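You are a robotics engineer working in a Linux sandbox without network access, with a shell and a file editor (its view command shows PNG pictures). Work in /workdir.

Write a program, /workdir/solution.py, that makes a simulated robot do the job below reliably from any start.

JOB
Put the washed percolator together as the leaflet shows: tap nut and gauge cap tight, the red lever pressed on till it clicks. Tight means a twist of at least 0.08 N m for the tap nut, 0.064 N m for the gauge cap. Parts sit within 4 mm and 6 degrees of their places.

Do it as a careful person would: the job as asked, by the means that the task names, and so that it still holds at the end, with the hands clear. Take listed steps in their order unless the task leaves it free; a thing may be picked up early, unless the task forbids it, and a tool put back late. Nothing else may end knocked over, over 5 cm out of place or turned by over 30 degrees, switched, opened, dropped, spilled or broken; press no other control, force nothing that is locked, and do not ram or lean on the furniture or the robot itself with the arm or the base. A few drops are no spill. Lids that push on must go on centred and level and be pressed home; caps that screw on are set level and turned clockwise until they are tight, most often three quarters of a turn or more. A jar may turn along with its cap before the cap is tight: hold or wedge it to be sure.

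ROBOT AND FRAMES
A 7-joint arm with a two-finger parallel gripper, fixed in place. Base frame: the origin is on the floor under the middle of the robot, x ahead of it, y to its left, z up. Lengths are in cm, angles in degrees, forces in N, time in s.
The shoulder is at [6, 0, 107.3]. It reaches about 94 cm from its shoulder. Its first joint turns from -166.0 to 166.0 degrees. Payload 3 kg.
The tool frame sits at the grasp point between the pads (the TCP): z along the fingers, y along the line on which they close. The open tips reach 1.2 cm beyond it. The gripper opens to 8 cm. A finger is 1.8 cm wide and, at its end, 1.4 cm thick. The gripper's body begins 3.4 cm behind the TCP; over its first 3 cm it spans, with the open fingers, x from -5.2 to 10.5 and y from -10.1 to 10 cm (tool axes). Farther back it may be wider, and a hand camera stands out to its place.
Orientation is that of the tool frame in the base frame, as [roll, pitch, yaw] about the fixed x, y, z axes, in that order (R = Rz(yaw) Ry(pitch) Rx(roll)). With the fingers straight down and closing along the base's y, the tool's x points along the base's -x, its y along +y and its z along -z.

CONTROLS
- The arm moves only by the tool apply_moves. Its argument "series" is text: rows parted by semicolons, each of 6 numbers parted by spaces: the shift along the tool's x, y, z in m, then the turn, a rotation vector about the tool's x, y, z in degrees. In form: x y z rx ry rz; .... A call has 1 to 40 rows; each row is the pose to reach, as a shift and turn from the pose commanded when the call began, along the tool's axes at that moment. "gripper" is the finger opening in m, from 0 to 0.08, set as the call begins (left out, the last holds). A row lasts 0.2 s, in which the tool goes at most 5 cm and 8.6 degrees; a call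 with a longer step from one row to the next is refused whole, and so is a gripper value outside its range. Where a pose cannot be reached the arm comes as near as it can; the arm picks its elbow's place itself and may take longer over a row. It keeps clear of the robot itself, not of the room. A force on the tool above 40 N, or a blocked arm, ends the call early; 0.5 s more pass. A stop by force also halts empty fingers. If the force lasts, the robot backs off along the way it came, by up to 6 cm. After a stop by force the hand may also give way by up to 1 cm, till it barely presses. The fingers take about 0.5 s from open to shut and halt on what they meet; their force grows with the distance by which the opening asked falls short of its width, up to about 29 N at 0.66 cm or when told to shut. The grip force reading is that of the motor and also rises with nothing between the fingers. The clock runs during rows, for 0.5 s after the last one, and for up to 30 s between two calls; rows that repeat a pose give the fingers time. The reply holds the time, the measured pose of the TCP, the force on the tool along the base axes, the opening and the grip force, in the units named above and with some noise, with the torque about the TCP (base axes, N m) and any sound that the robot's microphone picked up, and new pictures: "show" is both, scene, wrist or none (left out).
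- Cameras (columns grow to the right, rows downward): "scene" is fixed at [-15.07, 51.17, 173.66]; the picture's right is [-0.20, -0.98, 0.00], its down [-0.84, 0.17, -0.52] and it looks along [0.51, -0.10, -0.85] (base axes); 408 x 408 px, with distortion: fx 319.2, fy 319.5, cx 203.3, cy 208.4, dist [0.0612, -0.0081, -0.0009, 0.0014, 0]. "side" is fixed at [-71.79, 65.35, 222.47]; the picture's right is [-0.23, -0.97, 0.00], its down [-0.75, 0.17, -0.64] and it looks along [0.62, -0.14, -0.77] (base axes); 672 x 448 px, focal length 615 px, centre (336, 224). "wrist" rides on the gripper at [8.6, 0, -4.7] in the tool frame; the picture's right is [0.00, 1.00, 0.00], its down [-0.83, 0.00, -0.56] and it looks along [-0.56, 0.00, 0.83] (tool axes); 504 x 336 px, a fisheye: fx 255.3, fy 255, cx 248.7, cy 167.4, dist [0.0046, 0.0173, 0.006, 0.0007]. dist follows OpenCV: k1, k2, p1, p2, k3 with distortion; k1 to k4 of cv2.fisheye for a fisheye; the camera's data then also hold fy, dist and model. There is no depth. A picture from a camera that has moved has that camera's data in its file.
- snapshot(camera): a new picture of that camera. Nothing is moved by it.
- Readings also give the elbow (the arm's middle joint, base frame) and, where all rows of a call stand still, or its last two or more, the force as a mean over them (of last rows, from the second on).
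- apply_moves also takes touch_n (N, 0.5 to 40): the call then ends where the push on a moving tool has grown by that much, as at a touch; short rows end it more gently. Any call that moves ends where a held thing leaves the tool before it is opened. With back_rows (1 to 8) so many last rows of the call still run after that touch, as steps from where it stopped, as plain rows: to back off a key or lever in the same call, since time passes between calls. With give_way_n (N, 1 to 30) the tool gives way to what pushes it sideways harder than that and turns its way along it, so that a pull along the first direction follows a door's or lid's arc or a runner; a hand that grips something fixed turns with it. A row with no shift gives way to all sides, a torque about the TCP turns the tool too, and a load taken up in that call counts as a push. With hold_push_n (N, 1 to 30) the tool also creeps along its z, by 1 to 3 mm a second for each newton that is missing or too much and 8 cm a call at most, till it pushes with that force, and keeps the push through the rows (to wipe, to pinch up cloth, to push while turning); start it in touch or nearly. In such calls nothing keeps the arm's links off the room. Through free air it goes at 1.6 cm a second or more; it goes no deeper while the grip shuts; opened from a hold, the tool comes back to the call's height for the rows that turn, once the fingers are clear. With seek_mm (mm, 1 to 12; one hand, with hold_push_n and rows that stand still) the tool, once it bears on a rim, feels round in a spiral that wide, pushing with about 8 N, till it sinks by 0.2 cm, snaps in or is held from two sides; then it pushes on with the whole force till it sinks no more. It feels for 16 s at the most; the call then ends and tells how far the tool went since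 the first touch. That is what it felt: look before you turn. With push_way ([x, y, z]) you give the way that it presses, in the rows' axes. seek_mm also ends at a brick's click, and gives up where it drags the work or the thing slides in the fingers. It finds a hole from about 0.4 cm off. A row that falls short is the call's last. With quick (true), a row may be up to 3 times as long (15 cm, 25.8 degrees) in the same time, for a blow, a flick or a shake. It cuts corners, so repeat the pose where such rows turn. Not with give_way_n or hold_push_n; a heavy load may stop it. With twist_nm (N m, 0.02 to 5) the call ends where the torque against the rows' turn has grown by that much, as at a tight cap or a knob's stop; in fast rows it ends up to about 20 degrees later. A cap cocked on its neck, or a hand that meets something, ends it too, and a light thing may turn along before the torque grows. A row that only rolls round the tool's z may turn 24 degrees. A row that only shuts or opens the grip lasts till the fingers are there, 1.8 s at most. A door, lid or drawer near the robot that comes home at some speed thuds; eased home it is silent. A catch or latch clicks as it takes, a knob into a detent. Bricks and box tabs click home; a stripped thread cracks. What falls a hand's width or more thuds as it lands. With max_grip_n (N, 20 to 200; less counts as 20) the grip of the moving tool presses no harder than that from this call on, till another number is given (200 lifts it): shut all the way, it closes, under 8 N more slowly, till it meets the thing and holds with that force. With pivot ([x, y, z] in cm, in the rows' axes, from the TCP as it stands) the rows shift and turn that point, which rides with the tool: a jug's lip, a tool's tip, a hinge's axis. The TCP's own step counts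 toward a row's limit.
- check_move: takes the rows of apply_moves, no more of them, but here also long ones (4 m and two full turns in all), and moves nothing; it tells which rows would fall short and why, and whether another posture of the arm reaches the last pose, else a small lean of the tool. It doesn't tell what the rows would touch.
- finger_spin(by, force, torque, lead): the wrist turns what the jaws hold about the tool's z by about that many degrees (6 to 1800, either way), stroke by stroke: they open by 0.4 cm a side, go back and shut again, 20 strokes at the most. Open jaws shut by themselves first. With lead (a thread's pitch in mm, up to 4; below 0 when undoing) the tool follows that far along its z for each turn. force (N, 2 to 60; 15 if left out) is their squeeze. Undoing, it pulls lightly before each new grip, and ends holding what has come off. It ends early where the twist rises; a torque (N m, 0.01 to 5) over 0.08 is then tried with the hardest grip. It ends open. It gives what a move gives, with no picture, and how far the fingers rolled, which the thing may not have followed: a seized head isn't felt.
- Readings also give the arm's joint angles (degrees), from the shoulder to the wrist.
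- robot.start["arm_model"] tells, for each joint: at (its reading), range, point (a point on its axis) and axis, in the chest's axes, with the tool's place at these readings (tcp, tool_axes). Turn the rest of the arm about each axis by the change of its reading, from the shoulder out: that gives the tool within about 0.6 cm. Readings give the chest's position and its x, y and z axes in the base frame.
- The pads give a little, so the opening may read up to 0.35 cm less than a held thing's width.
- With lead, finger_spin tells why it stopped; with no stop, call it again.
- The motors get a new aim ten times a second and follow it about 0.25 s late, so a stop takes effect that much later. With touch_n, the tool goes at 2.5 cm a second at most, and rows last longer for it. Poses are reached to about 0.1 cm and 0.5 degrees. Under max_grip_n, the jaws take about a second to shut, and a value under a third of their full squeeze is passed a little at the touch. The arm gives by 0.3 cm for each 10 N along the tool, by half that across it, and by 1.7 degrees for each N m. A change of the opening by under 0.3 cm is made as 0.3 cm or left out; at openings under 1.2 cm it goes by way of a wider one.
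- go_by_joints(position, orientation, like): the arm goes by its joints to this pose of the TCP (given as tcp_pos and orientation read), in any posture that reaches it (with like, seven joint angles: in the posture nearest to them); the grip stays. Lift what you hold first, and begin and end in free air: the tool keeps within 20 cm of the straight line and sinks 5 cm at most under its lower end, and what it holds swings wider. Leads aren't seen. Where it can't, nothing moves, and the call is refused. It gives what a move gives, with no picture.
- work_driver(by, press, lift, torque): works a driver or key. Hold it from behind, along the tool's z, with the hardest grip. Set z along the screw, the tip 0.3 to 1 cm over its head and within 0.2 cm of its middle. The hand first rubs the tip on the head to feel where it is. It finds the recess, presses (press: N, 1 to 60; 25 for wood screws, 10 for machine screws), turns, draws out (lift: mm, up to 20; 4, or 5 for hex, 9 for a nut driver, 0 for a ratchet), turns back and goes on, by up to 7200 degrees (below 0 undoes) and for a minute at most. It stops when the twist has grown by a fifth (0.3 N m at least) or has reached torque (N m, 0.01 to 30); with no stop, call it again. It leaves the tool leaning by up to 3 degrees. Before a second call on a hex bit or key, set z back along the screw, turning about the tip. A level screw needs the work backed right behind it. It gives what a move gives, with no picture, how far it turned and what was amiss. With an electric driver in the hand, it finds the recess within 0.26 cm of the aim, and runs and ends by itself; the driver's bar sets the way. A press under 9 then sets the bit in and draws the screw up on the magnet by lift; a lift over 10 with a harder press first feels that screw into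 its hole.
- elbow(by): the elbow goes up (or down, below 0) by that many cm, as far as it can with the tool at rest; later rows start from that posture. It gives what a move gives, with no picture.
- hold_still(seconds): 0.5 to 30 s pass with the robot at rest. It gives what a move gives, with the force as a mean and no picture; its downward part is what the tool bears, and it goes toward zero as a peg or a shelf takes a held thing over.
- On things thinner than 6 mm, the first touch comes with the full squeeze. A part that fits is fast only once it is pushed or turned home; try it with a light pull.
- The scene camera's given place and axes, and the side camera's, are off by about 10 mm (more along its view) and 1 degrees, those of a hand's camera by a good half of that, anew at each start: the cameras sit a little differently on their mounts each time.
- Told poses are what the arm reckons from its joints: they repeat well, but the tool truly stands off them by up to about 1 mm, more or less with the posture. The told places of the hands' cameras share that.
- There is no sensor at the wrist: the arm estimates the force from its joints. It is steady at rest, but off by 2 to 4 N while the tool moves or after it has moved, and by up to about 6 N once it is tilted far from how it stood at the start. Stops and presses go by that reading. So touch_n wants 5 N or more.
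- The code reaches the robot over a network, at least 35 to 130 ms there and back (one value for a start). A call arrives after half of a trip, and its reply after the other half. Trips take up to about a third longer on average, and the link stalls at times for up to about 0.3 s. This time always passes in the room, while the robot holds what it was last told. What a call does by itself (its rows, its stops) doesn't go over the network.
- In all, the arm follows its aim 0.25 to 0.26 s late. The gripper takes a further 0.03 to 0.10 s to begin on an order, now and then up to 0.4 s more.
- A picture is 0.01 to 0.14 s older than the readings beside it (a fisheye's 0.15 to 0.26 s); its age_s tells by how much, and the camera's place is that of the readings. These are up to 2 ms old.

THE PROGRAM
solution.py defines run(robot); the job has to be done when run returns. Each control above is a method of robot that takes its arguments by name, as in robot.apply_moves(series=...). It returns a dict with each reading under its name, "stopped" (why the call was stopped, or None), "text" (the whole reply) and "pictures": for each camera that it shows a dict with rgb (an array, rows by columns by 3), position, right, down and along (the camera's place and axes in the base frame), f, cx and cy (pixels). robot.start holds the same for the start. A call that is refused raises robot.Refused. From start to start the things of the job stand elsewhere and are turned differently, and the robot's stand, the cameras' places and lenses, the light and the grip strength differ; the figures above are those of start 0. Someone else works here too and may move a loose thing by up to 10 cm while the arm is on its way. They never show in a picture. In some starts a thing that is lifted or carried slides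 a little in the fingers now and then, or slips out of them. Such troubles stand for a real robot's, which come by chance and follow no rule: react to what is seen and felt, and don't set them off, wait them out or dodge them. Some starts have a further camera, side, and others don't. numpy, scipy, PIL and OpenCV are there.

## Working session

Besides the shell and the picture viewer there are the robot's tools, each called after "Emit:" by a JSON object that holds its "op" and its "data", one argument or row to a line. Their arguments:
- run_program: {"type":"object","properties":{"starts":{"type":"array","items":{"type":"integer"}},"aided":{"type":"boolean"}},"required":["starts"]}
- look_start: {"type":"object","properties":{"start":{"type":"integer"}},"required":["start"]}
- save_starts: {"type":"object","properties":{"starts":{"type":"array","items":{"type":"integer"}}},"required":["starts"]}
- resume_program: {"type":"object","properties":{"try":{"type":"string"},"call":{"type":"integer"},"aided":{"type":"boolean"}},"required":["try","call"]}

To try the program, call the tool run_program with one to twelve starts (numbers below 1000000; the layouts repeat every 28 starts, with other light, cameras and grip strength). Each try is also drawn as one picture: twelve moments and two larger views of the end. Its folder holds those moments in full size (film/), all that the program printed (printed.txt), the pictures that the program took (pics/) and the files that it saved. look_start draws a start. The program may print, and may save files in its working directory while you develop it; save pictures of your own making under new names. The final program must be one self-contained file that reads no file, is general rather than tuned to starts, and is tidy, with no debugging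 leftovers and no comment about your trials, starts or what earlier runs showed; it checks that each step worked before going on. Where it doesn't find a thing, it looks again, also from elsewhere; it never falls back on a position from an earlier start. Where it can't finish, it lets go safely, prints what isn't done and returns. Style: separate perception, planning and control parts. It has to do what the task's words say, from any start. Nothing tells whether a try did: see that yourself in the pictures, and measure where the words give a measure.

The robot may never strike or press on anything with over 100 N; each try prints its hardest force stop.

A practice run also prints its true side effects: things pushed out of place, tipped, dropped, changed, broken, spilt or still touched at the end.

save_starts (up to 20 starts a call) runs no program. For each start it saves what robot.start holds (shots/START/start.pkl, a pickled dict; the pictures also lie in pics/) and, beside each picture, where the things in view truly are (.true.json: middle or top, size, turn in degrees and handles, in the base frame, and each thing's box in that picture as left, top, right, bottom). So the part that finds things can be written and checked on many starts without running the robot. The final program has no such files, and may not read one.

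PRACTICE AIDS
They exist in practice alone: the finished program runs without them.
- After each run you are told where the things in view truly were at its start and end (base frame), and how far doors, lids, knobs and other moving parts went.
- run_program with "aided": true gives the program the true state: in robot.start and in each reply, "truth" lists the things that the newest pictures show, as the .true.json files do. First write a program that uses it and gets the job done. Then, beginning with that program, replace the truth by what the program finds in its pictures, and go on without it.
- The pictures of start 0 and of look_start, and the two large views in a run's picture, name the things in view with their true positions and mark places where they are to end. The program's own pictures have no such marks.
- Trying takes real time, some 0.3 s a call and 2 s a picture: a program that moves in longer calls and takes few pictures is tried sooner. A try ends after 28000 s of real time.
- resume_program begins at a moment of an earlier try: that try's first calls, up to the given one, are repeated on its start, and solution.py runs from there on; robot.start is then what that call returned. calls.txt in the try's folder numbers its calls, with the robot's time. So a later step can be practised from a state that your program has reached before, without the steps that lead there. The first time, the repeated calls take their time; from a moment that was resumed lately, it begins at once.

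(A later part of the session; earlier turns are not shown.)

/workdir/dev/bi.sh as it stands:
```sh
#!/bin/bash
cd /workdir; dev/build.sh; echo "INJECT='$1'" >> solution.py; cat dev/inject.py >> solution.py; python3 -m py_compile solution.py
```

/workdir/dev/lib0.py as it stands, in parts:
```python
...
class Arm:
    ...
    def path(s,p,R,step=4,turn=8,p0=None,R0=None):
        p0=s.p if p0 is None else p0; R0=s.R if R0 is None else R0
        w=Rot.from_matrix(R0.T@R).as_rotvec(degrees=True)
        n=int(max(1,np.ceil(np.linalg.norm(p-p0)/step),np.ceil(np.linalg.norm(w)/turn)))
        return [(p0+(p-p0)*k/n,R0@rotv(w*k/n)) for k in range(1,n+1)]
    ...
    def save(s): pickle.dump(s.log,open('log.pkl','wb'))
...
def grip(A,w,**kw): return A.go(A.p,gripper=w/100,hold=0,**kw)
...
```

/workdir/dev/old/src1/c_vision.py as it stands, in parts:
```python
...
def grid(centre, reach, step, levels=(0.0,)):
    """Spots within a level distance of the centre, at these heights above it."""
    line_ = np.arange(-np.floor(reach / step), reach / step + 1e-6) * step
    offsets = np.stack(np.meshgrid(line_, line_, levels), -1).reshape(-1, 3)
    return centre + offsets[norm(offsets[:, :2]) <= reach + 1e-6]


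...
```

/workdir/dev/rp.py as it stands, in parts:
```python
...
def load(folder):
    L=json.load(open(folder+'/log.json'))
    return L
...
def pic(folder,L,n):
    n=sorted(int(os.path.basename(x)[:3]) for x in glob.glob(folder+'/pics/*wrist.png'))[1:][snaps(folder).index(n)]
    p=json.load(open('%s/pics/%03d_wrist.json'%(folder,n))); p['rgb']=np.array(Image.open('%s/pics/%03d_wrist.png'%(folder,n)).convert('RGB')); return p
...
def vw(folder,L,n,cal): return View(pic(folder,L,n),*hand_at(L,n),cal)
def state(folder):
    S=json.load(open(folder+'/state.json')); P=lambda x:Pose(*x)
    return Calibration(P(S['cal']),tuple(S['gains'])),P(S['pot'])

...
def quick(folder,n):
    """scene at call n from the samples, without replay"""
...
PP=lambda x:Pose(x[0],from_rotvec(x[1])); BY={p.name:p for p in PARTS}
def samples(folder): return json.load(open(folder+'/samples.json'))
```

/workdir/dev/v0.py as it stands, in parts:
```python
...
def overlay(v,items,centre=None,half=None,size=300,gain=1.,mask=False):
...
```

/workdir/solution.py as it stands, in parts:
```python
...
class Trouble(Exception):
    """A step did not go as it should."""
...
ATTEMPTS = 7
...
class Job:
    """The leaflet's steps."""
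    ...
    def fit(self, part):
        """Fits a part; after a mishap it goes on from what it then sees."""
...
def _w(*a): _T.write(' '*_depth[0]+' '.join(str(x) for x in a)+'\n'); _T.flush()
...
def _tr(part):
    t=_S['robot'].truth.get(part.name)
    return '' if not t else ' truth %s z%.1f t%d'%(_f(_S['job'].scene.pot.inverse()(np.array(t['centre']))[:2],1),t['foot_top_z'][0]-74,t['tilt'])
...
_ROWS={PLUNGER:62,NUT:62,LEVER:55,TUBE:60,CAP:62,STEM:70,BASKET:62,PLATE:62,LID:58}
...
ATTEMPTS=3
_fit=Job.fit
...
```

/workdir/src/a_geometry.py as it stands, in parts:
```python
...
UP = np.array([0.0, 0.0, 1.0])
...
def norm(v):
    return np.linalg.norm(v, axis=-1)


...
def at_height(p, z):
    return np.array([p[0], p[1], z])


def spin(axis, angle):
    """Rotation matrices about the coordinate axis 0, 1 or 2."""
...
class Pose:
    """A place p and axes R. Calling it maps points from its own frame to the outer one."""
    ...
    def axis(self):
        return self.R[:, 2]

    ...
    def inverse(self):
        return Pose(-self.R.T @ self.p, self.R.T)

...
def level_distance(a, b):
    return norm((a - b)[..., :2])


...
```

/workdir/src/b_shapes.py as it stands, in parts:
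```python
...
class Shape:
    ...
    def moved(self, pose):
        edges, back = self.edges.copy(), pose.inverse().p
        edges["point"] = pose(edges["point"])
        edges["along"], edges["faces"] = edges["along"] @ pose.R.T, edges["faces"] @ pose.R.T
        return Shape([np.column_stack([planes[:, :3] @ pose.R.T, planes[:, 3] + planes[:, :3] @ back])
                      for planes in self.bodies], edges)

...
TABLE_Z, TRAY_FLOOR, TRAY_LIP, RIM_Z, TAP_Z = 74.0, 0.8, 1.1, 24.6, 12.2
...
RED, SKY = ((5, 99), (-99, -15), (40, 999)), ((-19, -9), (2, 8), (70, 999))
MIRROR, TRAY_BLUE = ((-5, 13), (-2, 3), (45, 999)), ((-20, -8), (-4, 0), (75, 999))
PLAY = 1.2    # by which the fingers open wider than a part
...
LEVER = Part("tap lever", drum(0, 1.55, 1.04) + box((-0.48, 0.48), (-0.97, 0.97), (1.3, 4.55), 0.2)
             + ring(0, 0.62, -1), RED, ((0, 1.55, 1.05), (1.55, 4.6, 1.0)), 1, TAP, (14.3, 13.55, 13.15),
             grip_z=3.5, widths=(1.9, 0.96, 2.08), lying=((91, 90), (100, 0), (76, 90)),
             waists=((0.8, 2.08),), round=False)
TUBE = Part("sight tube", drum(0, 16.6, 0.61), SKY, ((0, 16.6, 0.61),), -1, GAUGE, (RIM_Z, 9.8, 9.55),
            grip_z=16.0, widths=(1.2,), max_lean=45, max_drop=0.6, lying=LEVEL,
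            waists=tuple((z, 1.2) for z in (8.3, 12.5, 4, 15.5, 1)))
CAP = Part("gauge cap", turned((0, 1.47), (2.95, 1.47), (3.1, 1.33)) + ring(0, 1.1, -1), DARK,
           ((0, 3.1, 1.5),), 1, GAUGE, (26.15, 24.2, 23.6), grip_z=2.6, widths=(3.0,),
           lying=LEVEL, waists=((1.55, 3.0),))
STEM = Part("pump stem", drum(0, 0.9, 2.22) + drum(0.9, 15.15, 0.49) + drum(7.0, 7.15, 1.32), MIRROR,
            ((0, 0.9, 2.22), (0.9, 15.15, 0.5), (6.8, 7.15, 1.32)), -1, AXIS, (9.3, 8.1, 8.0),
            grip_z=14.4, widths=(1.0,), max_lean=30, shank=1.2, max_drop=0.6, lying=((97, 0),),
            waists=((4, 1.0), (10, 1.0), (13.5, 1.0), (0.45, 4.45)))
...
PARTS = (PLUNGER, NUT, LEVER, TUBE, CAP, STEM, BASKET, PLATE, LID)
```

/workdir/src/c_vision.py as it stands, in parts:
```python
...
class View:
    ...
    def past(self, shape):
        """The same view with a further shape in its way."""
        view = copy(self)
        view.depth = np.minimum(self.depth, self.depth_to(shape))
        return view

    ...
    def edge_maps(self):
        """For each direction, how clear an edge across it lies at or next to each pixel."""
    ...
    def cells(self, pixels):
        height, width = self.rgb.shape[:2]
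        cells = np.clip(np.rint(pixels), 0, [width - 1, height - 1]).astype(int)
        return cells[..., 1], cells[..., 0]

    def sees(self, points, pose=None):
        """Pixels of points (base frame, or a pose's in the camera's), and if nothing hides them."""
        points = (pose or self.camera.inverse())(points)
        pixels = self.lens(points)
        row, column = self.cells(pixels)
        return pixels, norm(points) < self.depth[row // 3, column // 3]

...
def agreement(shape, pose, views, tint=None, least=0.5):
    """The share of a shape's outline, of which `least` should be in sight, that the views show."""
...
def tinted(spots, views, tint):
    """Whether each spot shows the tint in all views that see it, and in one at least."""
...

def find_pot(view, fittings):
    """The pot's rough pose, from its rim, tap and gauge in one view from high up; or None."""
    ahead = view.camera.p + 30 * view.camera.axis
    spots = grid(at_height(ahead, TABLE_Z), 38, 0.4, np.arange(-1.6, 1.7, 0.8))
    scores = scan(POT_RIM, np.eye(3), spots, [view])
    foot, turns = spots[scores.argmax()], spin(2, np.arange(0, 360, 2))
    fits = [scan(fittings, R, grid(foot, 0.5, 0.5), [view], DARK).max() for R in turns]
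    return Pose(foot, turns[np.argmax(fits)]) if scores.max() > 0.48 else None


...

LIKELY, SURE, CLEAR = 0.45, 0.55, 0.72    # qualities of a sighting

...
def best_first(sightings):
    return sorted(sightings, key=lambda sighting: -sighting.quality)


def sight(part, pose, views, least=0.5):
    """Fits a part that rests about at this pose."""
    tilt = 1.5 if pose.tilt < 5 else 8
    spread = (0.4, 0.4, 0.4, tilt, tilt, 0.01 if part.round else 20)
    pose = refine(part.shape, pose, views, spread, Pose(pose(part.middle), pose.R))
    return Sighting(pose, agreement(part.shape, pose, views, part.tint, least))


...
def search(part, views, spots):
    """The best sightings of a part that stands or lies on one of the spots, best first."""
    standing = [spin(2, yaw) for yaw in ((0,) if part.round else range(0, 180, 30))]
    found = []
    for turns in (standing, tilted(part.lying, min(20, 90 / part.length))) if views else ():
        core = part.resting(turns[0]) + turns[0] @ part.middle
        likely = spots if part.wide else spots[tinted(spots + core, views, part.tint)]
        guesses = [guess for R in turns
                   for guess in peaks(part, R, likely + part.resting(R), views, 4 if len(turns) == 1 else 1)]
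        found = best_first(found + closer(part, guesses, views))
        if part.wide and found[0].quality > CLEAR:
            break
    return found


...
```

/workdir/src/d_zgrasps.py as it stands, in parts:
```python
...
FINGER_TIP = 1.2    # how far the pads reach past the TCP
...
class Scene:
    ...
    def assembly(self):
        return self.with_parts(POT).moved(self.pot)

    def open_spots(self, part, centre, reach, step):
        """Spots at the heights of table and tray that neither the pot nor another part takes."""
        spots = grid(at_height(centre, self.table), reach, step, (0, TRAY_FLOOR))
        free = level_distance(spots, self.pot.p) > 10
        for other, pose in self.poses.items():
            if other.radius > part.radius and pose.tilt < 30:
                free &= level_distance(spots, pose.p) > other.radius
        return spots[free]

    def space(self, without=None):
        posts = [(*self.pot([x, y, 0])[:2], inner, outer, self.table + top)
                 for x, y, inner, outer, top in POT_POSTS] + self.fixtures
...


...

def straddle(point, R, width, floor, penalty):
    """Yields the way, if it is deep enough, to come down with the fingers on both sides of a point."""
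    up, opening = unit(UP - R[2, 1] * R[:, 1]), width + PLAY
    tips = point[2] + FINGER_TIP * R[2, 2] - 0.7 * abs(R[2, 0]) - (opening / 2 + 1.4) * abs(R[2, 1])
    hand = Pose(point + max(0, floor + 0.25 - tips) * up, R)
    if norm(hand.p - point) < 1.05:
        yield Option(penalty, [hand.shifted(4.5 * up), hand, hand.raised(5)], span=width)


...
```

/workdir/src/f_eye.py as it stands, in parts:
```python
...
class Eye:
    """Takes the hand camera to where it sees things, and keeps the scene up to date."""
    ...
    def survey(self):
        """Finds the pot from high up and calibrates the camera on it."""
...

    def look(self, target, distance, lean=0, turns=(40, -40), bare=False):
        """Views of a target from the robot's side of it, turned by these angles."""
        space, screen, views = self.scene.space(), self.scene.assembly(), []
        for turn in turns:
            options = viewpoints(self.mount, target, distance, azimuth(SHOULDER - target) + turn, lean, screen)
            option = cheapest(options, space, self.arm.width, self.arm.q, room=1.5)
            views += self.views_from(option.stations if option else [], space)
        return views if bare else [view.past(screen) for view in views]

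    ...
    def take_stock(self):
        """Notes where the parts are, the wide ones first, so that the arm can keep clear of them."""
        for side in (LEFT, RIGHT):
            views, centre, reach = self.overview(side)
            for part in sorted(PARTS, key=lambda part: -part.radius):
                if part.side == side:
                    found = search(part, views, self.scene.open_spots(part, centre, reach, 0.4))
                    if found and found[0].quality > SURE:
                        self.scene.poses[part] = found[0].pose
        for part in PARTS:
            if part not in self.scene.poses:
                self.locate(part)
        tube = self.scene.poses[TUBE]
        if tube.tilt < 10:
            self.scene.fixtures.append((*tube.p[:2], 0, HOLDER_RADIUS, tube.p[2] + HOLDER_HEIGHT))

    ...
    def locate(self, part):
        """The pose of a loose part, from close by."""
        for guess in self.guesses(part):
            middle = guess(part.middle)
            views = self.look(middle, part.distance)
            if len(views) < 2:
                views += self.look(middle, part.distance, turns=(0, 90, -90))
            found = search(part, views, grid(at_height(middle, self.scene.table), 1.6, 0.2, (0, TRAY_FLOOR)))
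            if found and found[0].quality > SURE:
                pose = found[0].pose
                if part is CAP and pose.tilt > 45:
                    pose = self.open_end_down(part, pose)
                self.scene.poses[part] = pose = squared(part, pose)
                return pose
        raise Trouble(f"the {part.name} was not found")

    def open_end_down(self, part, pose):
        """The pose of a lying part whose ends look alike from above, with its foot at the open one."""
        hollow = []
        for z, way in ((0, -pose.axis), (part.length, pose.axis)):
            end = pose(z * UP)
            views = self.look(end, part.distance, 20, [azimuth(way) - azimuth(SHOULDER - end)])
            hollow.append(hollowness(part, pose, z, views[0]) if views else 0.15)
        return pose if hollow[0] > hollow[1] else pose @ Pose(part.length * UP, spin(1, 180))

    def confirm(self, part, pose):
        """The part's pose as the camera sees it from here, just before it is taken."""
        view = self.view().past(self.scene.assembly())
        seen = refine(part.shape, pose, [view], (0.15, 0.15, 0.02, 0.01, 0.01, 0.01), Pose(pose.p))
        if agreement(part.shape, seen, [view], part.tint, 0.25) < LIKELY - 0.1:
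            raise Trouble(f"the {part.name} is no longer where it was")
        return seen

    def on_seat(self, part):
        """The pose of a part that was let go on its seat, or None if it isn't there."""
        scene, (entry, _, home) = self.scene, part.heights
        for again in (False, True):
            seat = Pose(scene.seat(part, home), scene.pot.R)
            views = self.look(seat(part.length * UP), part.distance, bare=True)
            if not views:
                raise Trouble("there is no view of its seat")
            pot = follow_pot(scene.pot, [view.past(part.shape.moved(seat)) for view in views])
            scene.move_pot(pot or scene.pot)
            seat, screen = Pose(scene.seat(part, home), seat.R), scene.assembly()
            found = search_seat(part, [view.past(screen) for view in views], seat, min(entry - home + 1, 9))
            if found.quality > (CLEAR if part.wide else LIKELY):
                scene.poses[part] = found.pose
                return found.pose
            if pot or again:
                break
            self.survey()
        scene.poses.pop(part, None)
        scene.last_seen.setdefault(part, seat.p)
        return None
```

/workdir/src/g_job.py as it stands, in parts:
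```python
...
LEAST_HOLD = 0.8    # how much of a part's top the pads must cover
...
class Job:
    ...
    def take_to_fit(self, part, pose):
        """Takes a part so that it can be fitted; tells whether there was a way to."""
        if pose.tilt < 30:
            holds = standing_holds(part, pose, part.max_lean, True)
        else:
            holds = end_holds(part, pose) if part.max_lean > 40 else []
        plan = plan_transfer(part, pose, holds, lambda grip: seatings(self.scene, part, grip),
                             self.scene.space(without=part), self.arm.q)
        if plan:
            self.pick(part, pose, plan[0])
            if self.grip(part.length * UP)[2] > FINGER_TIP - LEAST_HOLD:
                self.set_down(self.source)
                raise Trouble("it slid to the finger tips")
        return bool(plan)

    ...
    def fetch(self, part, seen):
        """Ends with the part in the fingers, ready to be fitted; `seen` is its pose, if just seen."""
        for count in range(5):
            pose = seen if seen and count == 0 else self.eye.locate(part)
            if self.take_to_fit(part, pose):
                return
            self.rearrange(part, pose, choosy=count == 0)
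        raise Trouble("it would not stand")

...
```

```bash
cd /workdir; python3 - <<'E'
p='src/b_shapes.py'; s=open(p).read()
s=s.replace("MIRROR, TRAY_BLUE = ((-5, 13), (-2, 3), (45, 999))","MIRROR, TRAY_BLUE = ((-16, 13), (-3, 3), (45, 999))")
open(p,'w').write(s)
p='src/c_vision.py'; s=open(p).read()
s=s.replace('''def find_pot(view, fittings):''','''def busy(spots, views):
    """Whether one of the views shows a clear edge close to each spot."""
    return np.any([ndimage.maximum_filter(view.edge_maps.max(0), 13)[view.cells(view.sees(spots)[0])] > 0.45
                   for view in views], 0)


def find_pot(view, fittings):''')
s=s.replace('''        likely = spots if part.wide else spots[tinted(spots + core, views, part.tint)]
''','''        likely = spots if part.wide else spots[tinted(spots + core, views, part.tint)]
        if part is STEM:
            likely = likely[busy(likely + core, views)]
''')
s=s.replace("        if part.wide and found[0].quality > CLEAR:","        if (part.wide or part.length > 10) and found and found[0].quality > CLEAR:")
open(p,'w').write(s)
p='src/d_zgrasps.py'; s=open(p).read()
s=s.replace('''    def open_spots(self''','''    def screen(self, without=None):
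        """What may hide a part: the pot with all that is on it, and the wide loose parts."""
        return sum((part.shape.moved(pose) for part, pose in self.poses.items()
                    if part.wide and part is not without and part not in self.fitted), self.assembly())

    def open_spots(self''')
s=s.replace('''def straddle(point''','''def turned_over(part, pose):
    return pose @ Pose(part.length * UP, spin(1, 180))


def straddle(point''')
open(p,'w').write(s)
p='src/f_eye.py'; s=open(p).read()
s=s.replace("def look(self, target, distance, lean=0, turns=(40, -40), bare=False):","def look(self, target, distance, lean=0, turns=(40, -40), part=None, bare=False):")
s=s.replace('''"""Views of a target from the robot's side of it, turned by these angles."""''','''"""Views of a target, maybe on a part, from the robot's side of it, turned by these angles."""''')
s=s.replace("self.scene.space(), self.scene.assembly(), []","self.scene.space(), self.scene.screen(without=part), []")
s=s.replace("views = self.look(middle, part.distance)\n","views = self.look(middle, part.distance, part=part)\n")
s=s.replace("turns=(0, 90, -90))\n            found","turns=(0, 90, -90), part=part)\n            found")
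s=s.replace("part.distance, bare=True)","part.distance, part=part, bare=True)")
s=s.replace("pose @ Pose(part.length * UP, spin(1, 180))","turned_over(part, pose)")
s=s.replace("view = self.view().past(self.scene.assembly())","view = self.view().past(self.scene.screen(without=part))")
open(p,'w').write(s)
p='src/g_job.py'; s=open(p).read()
s=s.replace("            if self.grip(part.length * UP)[2] > FINGER_TIP - LEAST_HOLD:","            if pose.tilt < 30 and self.grip(part.length * UP)[2] > FINGER_TIP - LEAST_HOLD:")
s=s.replace('''            if self.take_to_fit(part, pose):
                return
''','''            either_end = part is TUBE and pose.tilt > 45
            if self.take_to_fit(part, pose) or either_end and self.take_to_fit(part, turned_over(part, pose)):
                return
''')
open(p,'w').write(s)
E
cat > dev/t19.py <<'E'
exec(open('/workdir/dev/rp.py').read())
# re-run stem searches with the present code
for f,pick in (('042_start1',slice(0,19)),('042_start2',slice(2,12))):
    f='runs/'+f; L=load(f); cal,pot=state(f)
    S=[s for s in samples(f) if s['kind']=='search' and s['part']=='pump stem' and s['truth'][2]>80][pick]
    for s in S:
        job=quick(f,s['ns'][0]); sc=job.scene; sc.poses.pop(STEM,None); scr=sc.screen()
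        V=[vw(f,L,n,cal).past(scr) for n in s['ns']]
        c=V[0].camera; d=(c.p[2]-sc.table-1)/-c.axis[2]; centre=c.p+d*c.axis
        close=norm(V[0].camera.p-PP(s['pose'])(STEM.middle))<30 and level_distance(centre,PP(s['pose'])(STEM.middle))<4
        t0=time.process_time()
        spots=grid(at_height(PP(s['pose'])(STEM.middle),sc.table),1.6,.2,(0,.8)) if close else sc.open_spots(STEM,centre,24,.4)
        r=search(STEM,V,spots)
        err=lambda P:level_distance(P(STEM.middle),np.array(s['truth'][0]))
        print('close' if close else 'far  ','was q%.2f e%.0f'%(s['q'],err(PP(s['pose']))),'now q%.2f e%.0f'%(r[0].quality,err(r[0].pose)) if r else None,sc.pot.inverse()(r[0].pose.p).round(0) if r else '','%.0fs'%(time.process_time()-t0),flush=True)
E
timeout 570 python3 dev/t19.py
```

```text
far   was q0.68 e0 now q0.69 e0 [-15.  25.   2.] 16s
close was q0.64 e0 now q0.63 e0 [-15.  25.   2.] 1s
close was q0.50 e0 now q0.59 e0 [ 19. -30.   3.] 1s
far   was q0.48 e0 now q0.69 e0 [ 19. -30.   3.] 21s
close was q0.51 e0 now q0.59 e0 [ 19. -30.   3.] 1s
far   was q0.40 e51 now q0.38 e67 [13. 33.  2.] 10s
far   was q0.42 e49 now q0.45 e29 [  9. -17.   2.] 20s
far   was q0.59 e32 now q0.62 e0 [ 19. -30.   3.] 21s
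close was q0.32 e31 now q0.32 e31 [-14. -43.   3.] 1s
close was q0.52 e0 now q0.61 e0 [ 19. -30.   3.] 1s
far   was q0.49 e0 now q0.64 e0 [ 19. -30.   3.] 38s
close was q0.50 e0 now q0.60 e0 [ 19. -30.   3.] 1s
far   was q0.35 e45 now q0.34 e81 [13. 37.  4.] 14s
far   was q0.35 e21 now q0.40 e30 [  6. -17.   4.] 35s
far   was q0.53 e0 now q0.66 e0 [ 19. -30.   3.] 34s
close was q0.49 e0 now q0.57 e0 [ 19. -30.   3.] 1s
close was q0.35 e32 now q0.36 e32 [-15. -46.   2.] 1s
far   was q0.45 e0 now q0.65 e0 [ 19. -30.   3.] 19s
far   was q0.44 e46 now q0.42 e69 [13. 34.  2.] 9s
close was q0.45 e0 now q0.47 e1 [-5. 18.  1.] 1s
far   was q0.49 e36 now q0.52 e49 [  7. -16.   3.] 19s
far   was q0.32 e36 now q0.46 e49 [  7. -16.   3.] 16s
far   was q0.43 e47 now q0.47 e47 [ 24. -17.   3.] 19s
far   was q0.39 e7 now q0.44 e0 [-5. 18.  2.] 18s
far   was q0.62 e0 now q0.65 e0 [-5. 18.  2.] 23s
close was q0.45 e0 now q0.47 e1 [-5. 18.  2.] 1s
far   was q0.39 e14 now q0.39 e38 [-10. -14.   2.] 37s
far   was q0.42 e45 now q0.44 e65 [ 18. -43.   1.] 32s
far   was q0.37 e7 now q0.47 e0 [-5. 18.  3.] 8s
```

```bash
cd /workdir; awk '/fit tap lever/{f=1} /fit sight tube/{f=0} f' runs/038_start78/trace.txt | grep -E 'search|!!|left the' | cut -c1-130 | head -64
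```

```text
  = search tap lever 2v q0.80 [24.37 -37.71 1.36] t99.6 y-135 truth [22.8 -39.3] z-0.5 t100
  = search tap lever 2v q0.45 [14.53 -36.50 1.35] t95.4 y-109 truth [13.8 -38.1] z0.3 t100
  = search tap lever 2v q0.56 [14.35 -36.78 1.08] t98.6 y-106 truth [13.8 -38.1] z0.3 t100
  = search tap lever 2v q0.50 [14.52 -36.17 1.43] t92.2 y-104 truth [13.8 -38.1] z0.3 t100
  = search tap lever 2v q0.67 [14.47 -36.04 2.01] t98.9 y-107 truth [13.8 -38.1] z0.3 t100
  = search tap lever 2v q0.45 [14.52 -36.17 1.90] t90.7 y-99 truth [13.8 -38.1] z0.3 t100
  = search tap lever 2v none truth [13.8 -38.1] z0.3 t100
  = search tap lever 2v none truth [13.8 -38.1] z0.3 t100
  = search tap lever 3v q0.73 [14.51 -35.99 2.12] t99.1 y-108 truth [13.8 -38.1] z0.3 t100
  = search tap lever 2v q0.45 [14.46 -36.47 1.41] t96.2 y-110 truth [13.8 -38.1] z0.3 t100
  = search tap lever 3v q0.76 [14.46 -35.96 2.16] t100.7 y-107 truth [13.8 -38.1] z0.3 t100
  = search tap lever 2v q0.51 [14.52 -36.04 2.06] t100.5 y-102 truth [13.8 -38.1] z0.3 t100
  = search tap lever 3v none truth [13.8 -38.1] z0.3 t100
  = search tap lever 3v none truth [13.8 -38.1] z0.3 t100
  !! attempt the tap lever was not found
  = search tap lever 2v q0.53 [14.34 -36.76 1.12] t99.0 y-105 truth [13.8 -38.1] z0.3 t100
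  = search tap lever 2v q0.44 [14.47 -35.87 2.10] t90.8 y-99 truth [13.8 -38.1] z0.3 t100
  = search tap lever 2v q0.71 [14.48 -36.03 2.07] t99.0 y-107 truth [13.8 -38.1] z0.3 t100
  = search tap lever 2v q0.43 [14.44 -35.98 2.11] t80.3 y-93 truth [13.8 -38.1] z0.3 t100
  = search tap lever 2v none truth [13.8 -38.1] z0.3 t100
  = search tap lever 2v none truth [13.8 -38.1] z0.3 t100
  = search tap lever 3v q0.75 [14.48 -35.98 2.19] t99.4 y-107 truth [13.8 -38.1] z0.3 t100
  = search tap lever 2v q0.46 [14.43 -36.29 1.18] t90.8 y-103 truth [13.8 -38.1] z0.3 t100
  = search tap lever 3v q0.74 [14.47 -36.02 2.04] t99.2 y-107 truth [13.8 -38.1] z0.3 t100
  = search tap lever 2v q0.49 [14.54 -36.01 2.09] t100.1 y-102 truth [13.8 -38.1] z0.3 t100
  = search tap lever 3v none truth [13.8 -38.1] z0.3 t100
  = search tap lever 3v none truth [13.8 -38.1] z0.3 t100
  !! attempt the tap lever was not found
  = search tap lever 2v q0.53 [14.41 -36.67 1.21] t100.5 y-106 truth [13.8 -38.1] z0.3 t100
  = search tap lever 2v q0.43 [14.43 -36.01 2.08] t81.5 y-92 truth [13.8 -38.1] z0.3 t100
  = search tap lever 2v q0.71 [14.48 -36.02 2.00] t97.9 y-107 truth [13.8 -38.1] z0.3 t100
  = search tap lever 2v q0.44 [14.44 -36.50 1.36] t95.7 y-110 truth [13.8 -38.1] z0.3 t100
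  = search tap lever 2v none truth [13.8 -38.1] z0.3 t100
  = search tap lever 2v none truth [13.8 -38.1] z0.3 t100
  = search tap lever 3v q0.75 [14.47 -36.00 2.15] t99.5 y-108 truth [13.8 -38.1] z0.3 t100
  = search tap lever 2v q0.49 [14.51 -36.27 1.26] t92.1 y-104 truth [13.8 -38.1] z0.3 t100
  = search tap lever 3v q0.76 [14.46 -36.04 2.03] t99.6 y-107 truth [13.8 -38.1] z0.3 t100
  = search tap lever 2v q0.42 [14.58 -36.47 1.46] t96.5 y-111 truth [13.8 -38.1] z0.3 t100
  = search tap lever 3v none truth [13.8 -38.1] z0.3 t100
  = search tap lever 3v none truth [13.8 -38.1] z0.3 t100
  !! attempt the tap lever was not found
  = search tap lever 2v q0.53 [14.38 -36.66 1.20] t99.8 y-105 truth [13.8 -38.1] z0.3 t100
  = search tap lever 2v q0.69 [14.53 -35.97 2.15] t99.0 y-107 truth [13.8 -38.1] z0.3 t100
  = search tap lever 2v q0.66 [14.63 -24.36 2.08] t99.7 y-77 truth [15.0 -26.5] z0.3 t100
  = search tap lever 2v q0.82 [12.20 -36.31 2.18] t99.6 y-45 truth [13.7 -37.9] z0.3 t100
  = search tap lever 2v q0.76 [15.31 -30.59 0.96] t0.1 y-104 truth [15.2 -30.6] z0.8 t0
   #400 1015s apply_ [15.31 -30.54 9.52] F [-0 0 -1] w0.00 stopped in row 7: the held thing left the tool; the commanded pose is 
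   !! pick a part slipped out of the fingers
  !! attempt a part slipped out of the fingers
  = search tap lever 2v q0.82 [15.45 -30.66 0.94] t0.1 y-103 truth [15.4 -30.6] z0.8 t0
  = search tap lever 2v q0.79 [15.45 -30.69 0.96] t0.2 y-103 truth [15.4 -30.6] z0.8 t0
   #416 1044s apply_ [15.48 -30.60 9.41] F [-0 0 -1] w0.00 stopped in row 7: the held thing left the tool; the commanded pose is 
   !! pick a part slipped out of the fingers
  !! attempt a part slipped out of the fingers
  = search tap lever 2v q0.83 [15.54 -30.64 0.94] t0.1 y-98 truth [15.5 -30.6] z0.8 t0
  = search tap lever 2v q0.80 [15.55 -30.62 0.99] t0.2 y-99 truth [15.5 -30.6] z0.8 t0
  = search_seat tap lever 2v q0.75 [17.51 -0.01 13.30] t0.3 y1 truth [17.4 0.1] z13.1 t0
```

```bash
cd /workdir; cat > dev/t18.py <<'E'
exec(open('/workdir/dev/rp.py').read())
f='runs/038_start78'; L=load(f); cal,pot=state(f)
S=[s for s in samples(f) if s['kind']=='search' and s['part']=='tap lever']
good=PP(S[8]['pose']); print([(i,s['q'],len(s['ns'])) for i,s in enumerate(S[:12])])
good=PP(max(S[1:12],key=lambda s:s['q'])['pose']); ims=[]
for s in (S[1],S[3]):
    V=[vw(f,L,n,cal) for n in s['ns']]
    r=sight(LEVER,good,V); print(s['q'],'from good %.2f'%r.quality,['%.2f/%.2f'%(agreement(LEVER.shape,r.pose,[v],LEVER.tint),agreement(LEVER.shape,r.pose,[v])) for v in V],r.pose.p-good.p)
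    for v in V: ims.append(overlay(v,[(LEVER.shape,r.pose)],good(LEVER.middle),4,250))
Image.fromarray(np.hstack(ims)).save('view/t18.png')
E
timeout 550 python3 dev/t18.py
```

```text
[(0, 0.842, 2), (1, 0.803, 2), (2, 0.454, 2), (3, 0.56, 2), (4, 0.505, 2), (5, 0.666, 2), (6, 0.445, 2), (7, 0.735, 3), (8, 0.448, 2), (9, 0.758, 3), (10, 0.512, 2), (11, 0.535, 2)]
0.803 from good 0.79 ['0.81/0.82', '0.76/0.86'] [-0.    0.01 -0.01]
0.56 from good 0.09 ['0.10/0.20', '0.09/0.22'] [-0.13 -0.14 -0.02]
```

```bash
cd /workdir; sed -i "s/max(S\[1:12\]/max(S[2:12]/; s/for s in (S\[1\],S\[3\])/for s in (S[2],S[8])/" dev/t18.py; timeout 550 python3 dev/t18.py
```

```text
[(0, 0.842, 2), (1, 0.803, 2), (2, 0.454, 2), (3, 0.56, 2), (4, 0.505, 2), (5, 0.666, 2), (6, 0.445, 2), (7, 0.735, 3), (8, 0.448, 2), (9, 0.758, 3), (10, 0.512, 2), (11, 0.535, 2)]
0.454 from good 0.68 ['0.73/0.82', '0.62/0.72'] [-0.04 -0.02 -0.04]
0.448 from good 0.70 ['0.76/0.84', '0.65/0.75'] [-0.06 -0.03  0.03]
```

```bash
cd /workdir; python3 - <<'E'
p='src/f_eye.py'; s=open(p).read()
s=s.replace('''            found = search(part, views, grid(at_height(middle, self.scene.table), 1.6, 0.2, (0, TRAY_FLOOR)))
''','''            spots = grid(at_height(middle, self.scene.table), 1.6, 0.2, (0, TRAY_FLOOR))
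            found = views and best_first([sight(part, guess, views), *search(part, views, spots)])
''')
open(p,'w').write(s)
E
cat > dev/t20.py <<'E'
exec(open('/workdir/dev/rp.py').read())
T=[MIRROR,((-22,13),(-4,3),(20,999)),((-25,20),(-4,4),(0,999)),None]; out={True:[],False:[]}
for f in sorted(glob.glob('runs/04[0-2]_*')+glob.glob('runs/038_start[68]0')+glob.glob('runs/032_start1')):
    if not os.path.exists(f+'/log.json'): continue
    L=load(f); cal,pot=state(f); seen=[]
    for s in samples(f):
        if s['kind']!='search' or s['part']!='pump stem' or s['truth'][2] is None: continue
        P=PP(s['pose'])
        if P.tilt<45 or any(norm(P.p-x)<1 for x in seen): continue
        p=pic(f,L,s['ns'][0]); c=np.array(p['position']); a=np.array(p['along'])
        m=P(STEM.middle)
        if norm(np.cross(m-c,a))>3 or norm(m-c)>32: continue
        seen.append(P.p); sc=quick(f,s['ns'][0]).scene; sc.poses.pop(STEM,None); scr=sc.screen()
        V=[vw(f,L,n,cal).past(scr) for n in s['ns']]
        out[bool(level_distance(m,np.array(s['truth'][0]))<1.2)].append([agreement(STEM.shape,P,V,t) for t in T])
for k in out: print(k); print(np.array(sorted(out[k])).T)
E
timeout 550 python3 dev/t20.py
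```

```text
True
[[0.47 0.49 0.59 0.61 0.63 0.64 0.64 0.69]
 [0.47 0.5  0.62 0.62 0.64 0.64 0.65 0.7 ]
 [0.47 0.51 0.62 0.63 0.64 0.64 0.65 0.7 ]
 [0.48 0.54 0.62 0.63 0.64 0.64 0.65 0.7 ]]
False
[[0.   0.   0.   0.18 0.19 0.2  0.21 0.22 0.23 0.23 0.24 0.25 0.25 0.26 0.28 0.28 0.29 0.31 0.32 0.32 0.35 0.37 0.37]
 [0.   0.   0.   0.21 0.2  0.22 0.21 0.23 0.23 0.23 0.24 0.25 0.26 0.27 0.28 0.28 0.29 0.31 0.32 0.33 0.35 0.37 0.39]
 [0.   0.   0.   0.22 0.21 0.23 0.21 0.24 0.23 0.24 0.24 0.26 0.27 0.28 0.29 0.29 0.29 0.33 0.32 0.33 0.35 0.37 0.42]
 [0.   0.   0.   0.23 0.22 0.24 0.21 0.25 0.23 0.24 0.24 0.28 0.27 0.32 0.29 0.29 0.29 0.33 0.32 0.33 0.35 0.37 0.42]]
```

```bash
cd /workdir; python3 - <<'E'
p='src/b_shapes.py'; s=open(p).read()
s=s.replace("((-16, 13), (-3, 3), (45, 999))","((-20, 13), (-4, 3), (35, 999))")
open(p,'w').write(s)
p='src/c_vision.py'; s=open(p).read()
s=s.replace("LIKELY, SURE, CLEAR = 0.45, 0.55, 0.72    # qualities of a sighting","LIKELY, FAIR, SURE, CLEAR = 0.45, 0.49, 0.55, 0.72    # qualities of a sighting; the shiny stem need only be fair")
open(p,'w').write(s)
p='src/f_eye.py'; s=open(p).read()
s=s.replace('''            if found and found[0].quality > SURE:
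                pose = found[0].pose''','''            if found and found[0].quality > (FAIR if part is STEM else SURE):
                pose = found[0].pose''')
open(p,'w').write(s)
E
dev/bi.sh "pump stem sight tube"; cat >> solution.py <<'E'
def _asm(s):
    s.eye.survey(); s.eye.take_stock()
    for p in PARTS[:6]: s.fit(p)
Job.assemble=_asm
_ROWS[STEM]=45; _ROWS[TUBE]=45; ATTEMPTS=4
_loc=Eye.locate; _nf=[]
def _l(s,p):
    if p in _nf: raise Trouble('dev: not found before')
    try: return _loc(s,p)
    except Trouble: _nf.append(p); raise
Eye.locate=_l
def _f3(s,part):
    try: _fit(s,part)
    except Trouble as e:
        _w('FAILED',part.name,_tr(part))
        if s.scene.held or part is not TUBE: raise
        s.scene.poses.setdefault(part,Pose([0,0,0])); s.scene.poses[CAP]=s.scene.poses[CAP]; s.skip=True
Job.fit=lambda s,p: None if p is CAP and getattr(s,'skip',0) else _f3(s,p)
E
```

```text
1917 solution.py
```

Emit:
{"op": "run_program", "data": {
  "starts": [3,9,10,11,12,13,14,15],
  "aided": true
}}

```text
start 3: the program ran to its end; ended at 912 s after 317 calls; force stops 0; side effects: none; picture: runs/043_start3/film.png
truly, at the start (base frame, cm): percolator middle [52.4, 2.1, 86.3], turned -90.0 degrees; tap plunger middle [36.7, 38.5, 76.4], turned -156.0 degrees; sight tube middle [45.4, -24.2, 83.1], turned -80.0 degrees; pump stem middle [67.9, -39.4, 82.4], turned 97.0 degrees; filter basket middle [63.5, -24.1, 77.3], turned -80.0 degrees; spreader plate middle [50.2, -37.3, 75.8], turned -80.0 degrees; percolator lid middle [58.0, 36.4, 77.5], turned 84.0 degrees; tap nut middle [42.2, 33.7, 75.7], turned -75.0 degrees; tap lever middle [35.5, 44.9, 74.9], turned -179.0 degrees; gauge cap middle [41.2, 24.7, 76.3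], turned -171.0 degrees; teal parts tray middle [56.7, -30.9, 75.9], turned -80.0 degrees
truly, at the end (base frame, cm): percolator middle [52.3, 1.9, 86.3], turned -90.0 degrees; tap plunger middle [39.1, 1.8, 85.8], turned -139.0 degrees; sight tube middle [47.1, -7.7, 91.9], turned -47.0 degrees; pump stem middle [56.5, 1.9, 89.6], turned -173.0 degrees; filter basket middle [63.5, -24.1, 77.3], turned -80.0 degrees; spreader plate middle [50.2, -37.3, 75.8], turned -80.0 degrees; percolator lid middle [58.0, 36.4, 77.5], turned 84.0 degrees; tap nut middle [39.1, 1.9, 86.1], turned -14.0 degrees; tap lever middle [39.1, 1.8, 89.4], turned 91.0 degrees; gauge cap middle [47.1, -7.7, 99.2], turned 145.0 degrees
pump stem: injected drop
The percolator is put together.

start 9: the program ran to its end; ended at 730 s after 306 calls; force stops 0; side effects: none; picture: runs/043_start9/film.png
truly, at the start (base frame, cm): percolator middle [70.4, 7.5, 86.3], turned -90.0 degrees; tap plunger middle [52.0, 33.9, 76.4], turned -37.0 degrees; sight tube middle [59.7, -14.5, 83.1], turned -92.0 degrees; pump stem middle [77.0, -33.7, 82.4], turned 18.0 degrees; filter basket middle [77.4, -18.0, 77.3], turned -92.0 degrees; spreader plate middle [61.8, -28.2, 75.8], turned -92.0 degrees; percolator lid middle [75.2, 39.3, 77.5], turned 83.0 degrees; tap nut middle [57.8, 41.2, 75.7], turned -90.0 degrees; tap lever middle [50.3, 25.4, 74.9], turned 176.0 degrees; gauge cap middle [59.4, 26.1, 76.3], turned 26.0 degrees; teal parts tray middle [69.4, -23.3, 75.9], turned -92.0 degrees
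truly, at the end (base frame, cm): percolator middle [70.4, 7.5, 86.3], turned -90.0 degrees; tap plunger middle [57.2, 7.5, 85.9], turned 21.0 degrees; sight tube middle [60.4, 34.5, 75.4], turned -169.0 degrees; pump stem middle [77.0, -33.7, 82.4], turned 18.0 degrees; filter basket middle [77.4, -18.0, 77.3], turned -92.0 degrees; spreader plate middle [61.8, -28.2, 75.8], turned -92.0 degrees; percolator lid middle [75.1, 39.3, 77.4], turned 83.0 degrees; tap nut middle [57.2, 7.5, 86.1], turned -5.0 degrees; tap lever middle [57.2, 7.5, 89.4], turned -90.0 degrees; gauge cap middle [59.4, 26.1, 76.3], turned 26.0 degrees; blue parts tray middle [69.0, 37.5, 74.5], turned -90.0 degrees; glass crate middle [77.0, 51.3, 47.8], turned -90.0 degrees; percolator leaflet middle [103.1, 42.0, 87.3], turned -97.0 degrees
sight tube: injected drop
sight tube: the percolator is no longer where it was
sight tube: the percolator is no longer where it was
sight tube: the percolator is no longer where it was
Stopped: the sight tube could not be fitted. Not done: sight tube, gauge cap, pump stem, filter basket, spreader plate, percolator lid

start 10: the program ran to its end; ended at 727 s after 259 calls; force stops 0; side effects: none; picture: runs/043_start10/film.png
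truly, at the start (base frame, cm): percolator middle [51.6, 48.0, 86.3], turned -45.0 degrees; tap plunger middle [25.2, 48.0, 76.4], turned 159.0 degrees; sight tube middle [62.5, 24.2, 83.1], turned -38.0 degrees; pump stem middle [90.7, 29.1, 82.4], turned -123.0 degrees; filter basket middle [75.8, 36.5, 77.3], turned -38.0 degrees; spreader plate middle [74.9, 17.8, 75.8], turned -38.0 degrees; percolator lid middle [33.0, 72.5, 77.4], turned -44.0 degrees; tap nut middle [14.2, 67.7, 75.7], turned -3.0 degrees; tap lever middle [23.9, 61.9, 75.8], turned 174.0 degrees; gauge cap middle [28.8, 54.3, 76.3], turned -44.0 degrees
truly, at the end (base frame, cm): percolator middle [51.5, 47.9, 86.3], turned -45.0 degrees; tap plunger middle [42.1, 38.7, 85.8], turned -157.0 degrees; sight tube middle [54.4, 37.5, 91.9], turned 7.0 degrees; pump stem middle [54.6, 51.0, 89.6], turned -123.0 degrees; filter basket middle [75.8, 36.5, 77.3], turned -38.0 degrees; spreader plate middle [74.9, 17.8, 75.8], turned -38.0 degrees; percolator lid middle [33.0, 72.5, 77.4], turned -44.0 degrees; tap nut middle [42.1, 38.7, 86.1], turned 80.0 degrees; tap lever middle [42.1, 38.7, 89.4], turned -46.0 degrees; gauge cap middle [54.5, 37.4, 99.2], turned 34.0 degrees; blue parts tray middle [29.7, 69.1, 74.5], turned -44.0 degrees
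pump stem: injected drop
The percolator is put together.

start 11: the program ran to its end; ended at 1116 s after 362 calls; force stops 0; side effects: none; picture: runs/043_start11/film.png
truly, at the start (base frame, cm): percolator middle [47.4, 36.5, 86.3], turned -45.0 degrees; tap plunger middle [6.0, 57.4, 77.2], turned 83.0 degrees; sight tube middle [56.5, 12.4, 83.1], turned -45.0 degrees; pump stem middle [81.2, 43.8, 81.6], turned 53.0 degrees; filter basket middle [71.3, 22.8, 77.3], turned -45.0 degrees; spreader plate middle [67.9, 4.4, 75.8], turned -45.0 degrees; percolator lid middle [27.2, 61.2, 77.4], turned -52.0 degrees; tap nut middle [12.4, 54.2, 75.7], turned -52.0 degrees; tap lever middle [10.0, 60.7, 75.8], turned 19.0 degrees; gauge cap middle [18.1, 43.7, 76.3], turned 117.0 degrees; blue parts tray middle [23.4, 58.2, 74.5], turned -52.0 degrees
truly, at the end (base frame, cm): percolator middle [47.4, 36.4, 86.3], turned -45.0 degrees; tap plunger middle [38.1, 27.0, 85.8], turned 113.0 degrees; sight tube middle [50.5, 25.9, 91.9], turned -13.0 degrees; pump stem middle [75.3, 42.1, 75.4], turned 102.0 degrees; filter basket middle [71.3, 22.8, 77.3], turned -45.0 degrees; spreader plate middle [67.9, 4.4, 75.8], turned -45.0 degrees; percolator lid middle [27.2, 61.2, 77.4], turned -52.0 degrees; tap nut middle [38.1, 27.0, 86.1], turned 33.0 degrees; tap lever middle [38.1, 27.0, 89.4], turned -45.0 degrees; gauge cap middle [50.5, 25.9, 99.2], turned 180.0 degrees
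sight tube: injected drop
pump stem: injected drop
pump stem: the pump stem was not found
pump stem: dev: not found before
pump stem: dev: not found before
Stopped: the pump stem could not be fitted. Not done: pump stem, filter basket, spreader plate, percolator lid

start 12: the program ran to its end; ended at 1035 s after 396 calls; force stops 0; side effects: none; picture: runs/043_start12/film.png
truly, at the start (base frame, cm): percolator middle [48.0, 37.4, 86.3], turned -45.0 degrees; tap plunger middle [4.9, 56.9, 77.3], turned -178.0 degrees; sight tube middle [59.4, 10.6, 83.1], turned -35.0 degrees; pump stem middle [82.2, 19.9, 82.4], turned 55.0 degrees; filter basket middle [72.0, 23.6, 77.3], turned -35.0 degrees; spreader plate middle [72.1, 4.9, 75.8], turned -35.0 degrees; percolator lid middle [25.4, 64.3, 77.4], turned -36.0 degrees; tap nut middle [14.1, 51.8, 75.7], turned 53.0 degrees; tap lever middle [11.7, 56.8, 75.8], turned -98.0 degrees; gauge cap middle [23.7, 45.6, 76.3], turned -36.0 degrees
truly, at the end (base frame, cm): percolator middle [48.0, 37.3, 86.3], turned -45.0 degrees; tap plunger middle [38.6, 28.0, 85.8], turned -160.0 degrees; sight tube middle [51.0, 26.8, 91.9], turned -5.0 degrees; pump stem middle [51.0, 40.3, 89.6], turned 19.0 degrees; filter basket middle [72.0, 23.6, 77.3], turned -35.0 degrees; spreader plate middle [72.1, 4.9, 75.8], turned -35.0 degrees; percolator lid middle [25.4, 64.3, 77.4], turned -36.0 degrees; tap nut middle [38.6, 28.0, 86.1], turned 137.0 degrees; tap lever middle [38.6, 28.0, 89.4], turned 135.0 degrees; gauge cap middle [51.0, 26.8, 99.2], turned -65.0 degrees
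sight tube: injected drop
pump stem: a part slipped out of the fingers
pump stem: injected drop
The percolator is put together.

start 13: the program ran to its end; ended at 788 s after 282 calls; force stops 0; side effects: none; picture: runs/043_start13/film.png
truly, at the start (base frame, cm): percolator middle [50.2, 40.7, 86.3], turned -44.0 degrees; tap plunger middle [12.3, 63.0, 77.3], turned 98.0 degrees; sight tube middle [59.0, 17.9, 83.1], turned -49.0 degrees; pump stem middle [88.0, 18.6, 82.4], turned 80.0 degrees; filter basket middle [74.4, 27.4, 77.3], turned -49.0 degrees; spreader plate middle [70.0, 9.3, 75.8], turned -49.0 degrees; percolator lid middle [32.4, 66.2, 77.4], turned -44.0 degrees; tap nut middle [18.5, 57.3, 75.7], turned -44.0 degrees; tap lever middle [16.9, 50.0, 75.7], turned -134.0 degrees; gauge cap middle [28.1, 48.0, 76.3], turned -44.0 degrees; blue parts tray middle [29.0, 62.8, 74.5], turned -44.0 degrees
truly, at the end (base frame, cm): percolator middle [50.2, 40.4, 86.3], turned -45.0 degrees; tap plunger middle [41.0, 31.0, 85.8], turned 115.0 degrees; sight tube middle [53.3, 30.0, 91.9], turned 12.0 degrees; pump stem middle [53.1, 43.4, 89.6], turned 65.0 degrees; filter basket middle [74.4, 27.4, 77.3], turned -49.0 degrees; spreader plate middle [70.0, 9.3, 75.8], turned -49.0 degrees; percolator lid middle [32.4, 66.2, 77.4], turned -44.0 degrees; tap nut middle [40.9, 31.0, 86.1], turned 11.0 degrees; tap lever middle [41.0, 31.0, 89.4], turned -44.0 degrees; gauge cap middle [53.3, 30.0, 99.2], turned -73.0 degrees
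sight tube: injected drop
pump stem: injected drop
The percolator is put together.

start 14: the program ran to its end; ended at 773 s after 283 calls; force stops 0; side effects: none; picture: runs/043_start14/film.png
truly, at the start (base frame, cm): percolator middle [59.9, -2.4, 86.3], turned -90.0 degrees; tap plunger middle [43.9, 40.7, 77.3], turned -106.0 degrees; sight tube middle [52.0, -27.2, 83.1], turned -87.0 degrees; pump stem middle [72.0, -44.0, 82.4], turned 98.0 degrees; filter basket middle [69.9, -29.3, 77.3], turned -87.0 degrees; spreader plate middle [55.2, -40.8, 75.8], turned -87.0 degrees; percolator lid middle [63.1, 30.5, 77.4], turned -84.0 degrees; tap nut middle [48.6, 30.9, 75.7], turned 21.0 degrees; tap lever middle [47.5, 25.7, 77.1], turned -84.0 degrees; gauge cap middle [47.9, 18.1, 76.3], turned 157.0 degrees
truly, at the end (base frame, cm): percolator middle [59.5, -2.7, 86.3], turned -91.0 degrees; tap plunger middle [46.4, -2.4, 85.8], turned -83.0 degrees; sight tube middle [54.1, -12.2, 91.9], turned -58.0 degrees; pump stem middle [63.8, -2.7, 89.6], turned 142.0 degrees; filter basket middle [69.9, -29.3, 77.3], turned -87.0 degrees; spreader plate middle [55.2, -40.8, 75.8], turned -87.0 degrees; percolator lid middle [63.1, 30.5, 77.4], turned -84.0 degrees; tap nut middle [46.3, -2.5, 86.1], turned -45.0 degrees; tap lever middle [46.4, -2.4, 89.4], turned -86.0 degrees; gauge cap middle [54.1, -12.2, 99.2], turned -126.0 degrees; blue parts tray middle [58.4, 30.0, 74.5], turned -84.0 degrees
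sight tube: injected drop
pump stem: injected drop
The percolator is put together.

start 15: the program ran to its end; ended at 769 s after 275 calls; force stops 0; side effects: none; picture: runs/043_start15/film.png
truly, at the start (base frame, cm): percolator middle [54.7, 44.6, 86.3], turned -43.0 degrees; tap plunger middle [17.1, 66.0, 77.2], turned 151.0 degrees; sight tube middle [67.6, 20.4, 83.1], turned -42.0 degrees; pump stem middle [91.3, 21.5, 82.4], turned -18.0 degrees; filter basket middle [81.8, 31.5, 77.3], turned -42.0 degrees; spreader plate middle [79.5, 13.0, 75.8], turned -42.0 degrees; percolator lid middle [34.4, 67.5, 77.4], turned -43.0 degrees; tap nut middle [22.0, 57.9, 75.7], turned 41.0 degrees; tap lever middle [25.3, 52.0, 75.8], turned -108.0 degrees; gauge cap middle [33.1, 48.9, 76.3], turned -81.0 degrees
truly, at the end (base frame, cm): percolator middle [54.6, 44.4, 86.3], turned -43.0 degrees; tap plunger middle [45.6, 34.8, 85.8], turned -178.0 degrees; sight tube middle [58.1, 34.1, 91.9], turned -11.0 degrees; pump stem middle [57.6, 47.6, 89.6], turned -32.0 degrees; filter basket middle [81.8, 31.5, 77.3], turned -42.0 degrees; spreader plate middle [79.5, 13.0, 75.8], turned -42.0 degrees; percolator lid middle [34.4, 67.5, 77.4], turned -43.0 degrees; tap nut middle [45.6, 34.9, 86.1], turned 151.0 degrees; tap lever middle [45.6, 34.8, 89.4], turned -42.0 degrees; gauge cap middle [58.0, 34.1, 99.2], turned -94.0 degrees
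pump stem: injected drop
The percolator is put together.
```

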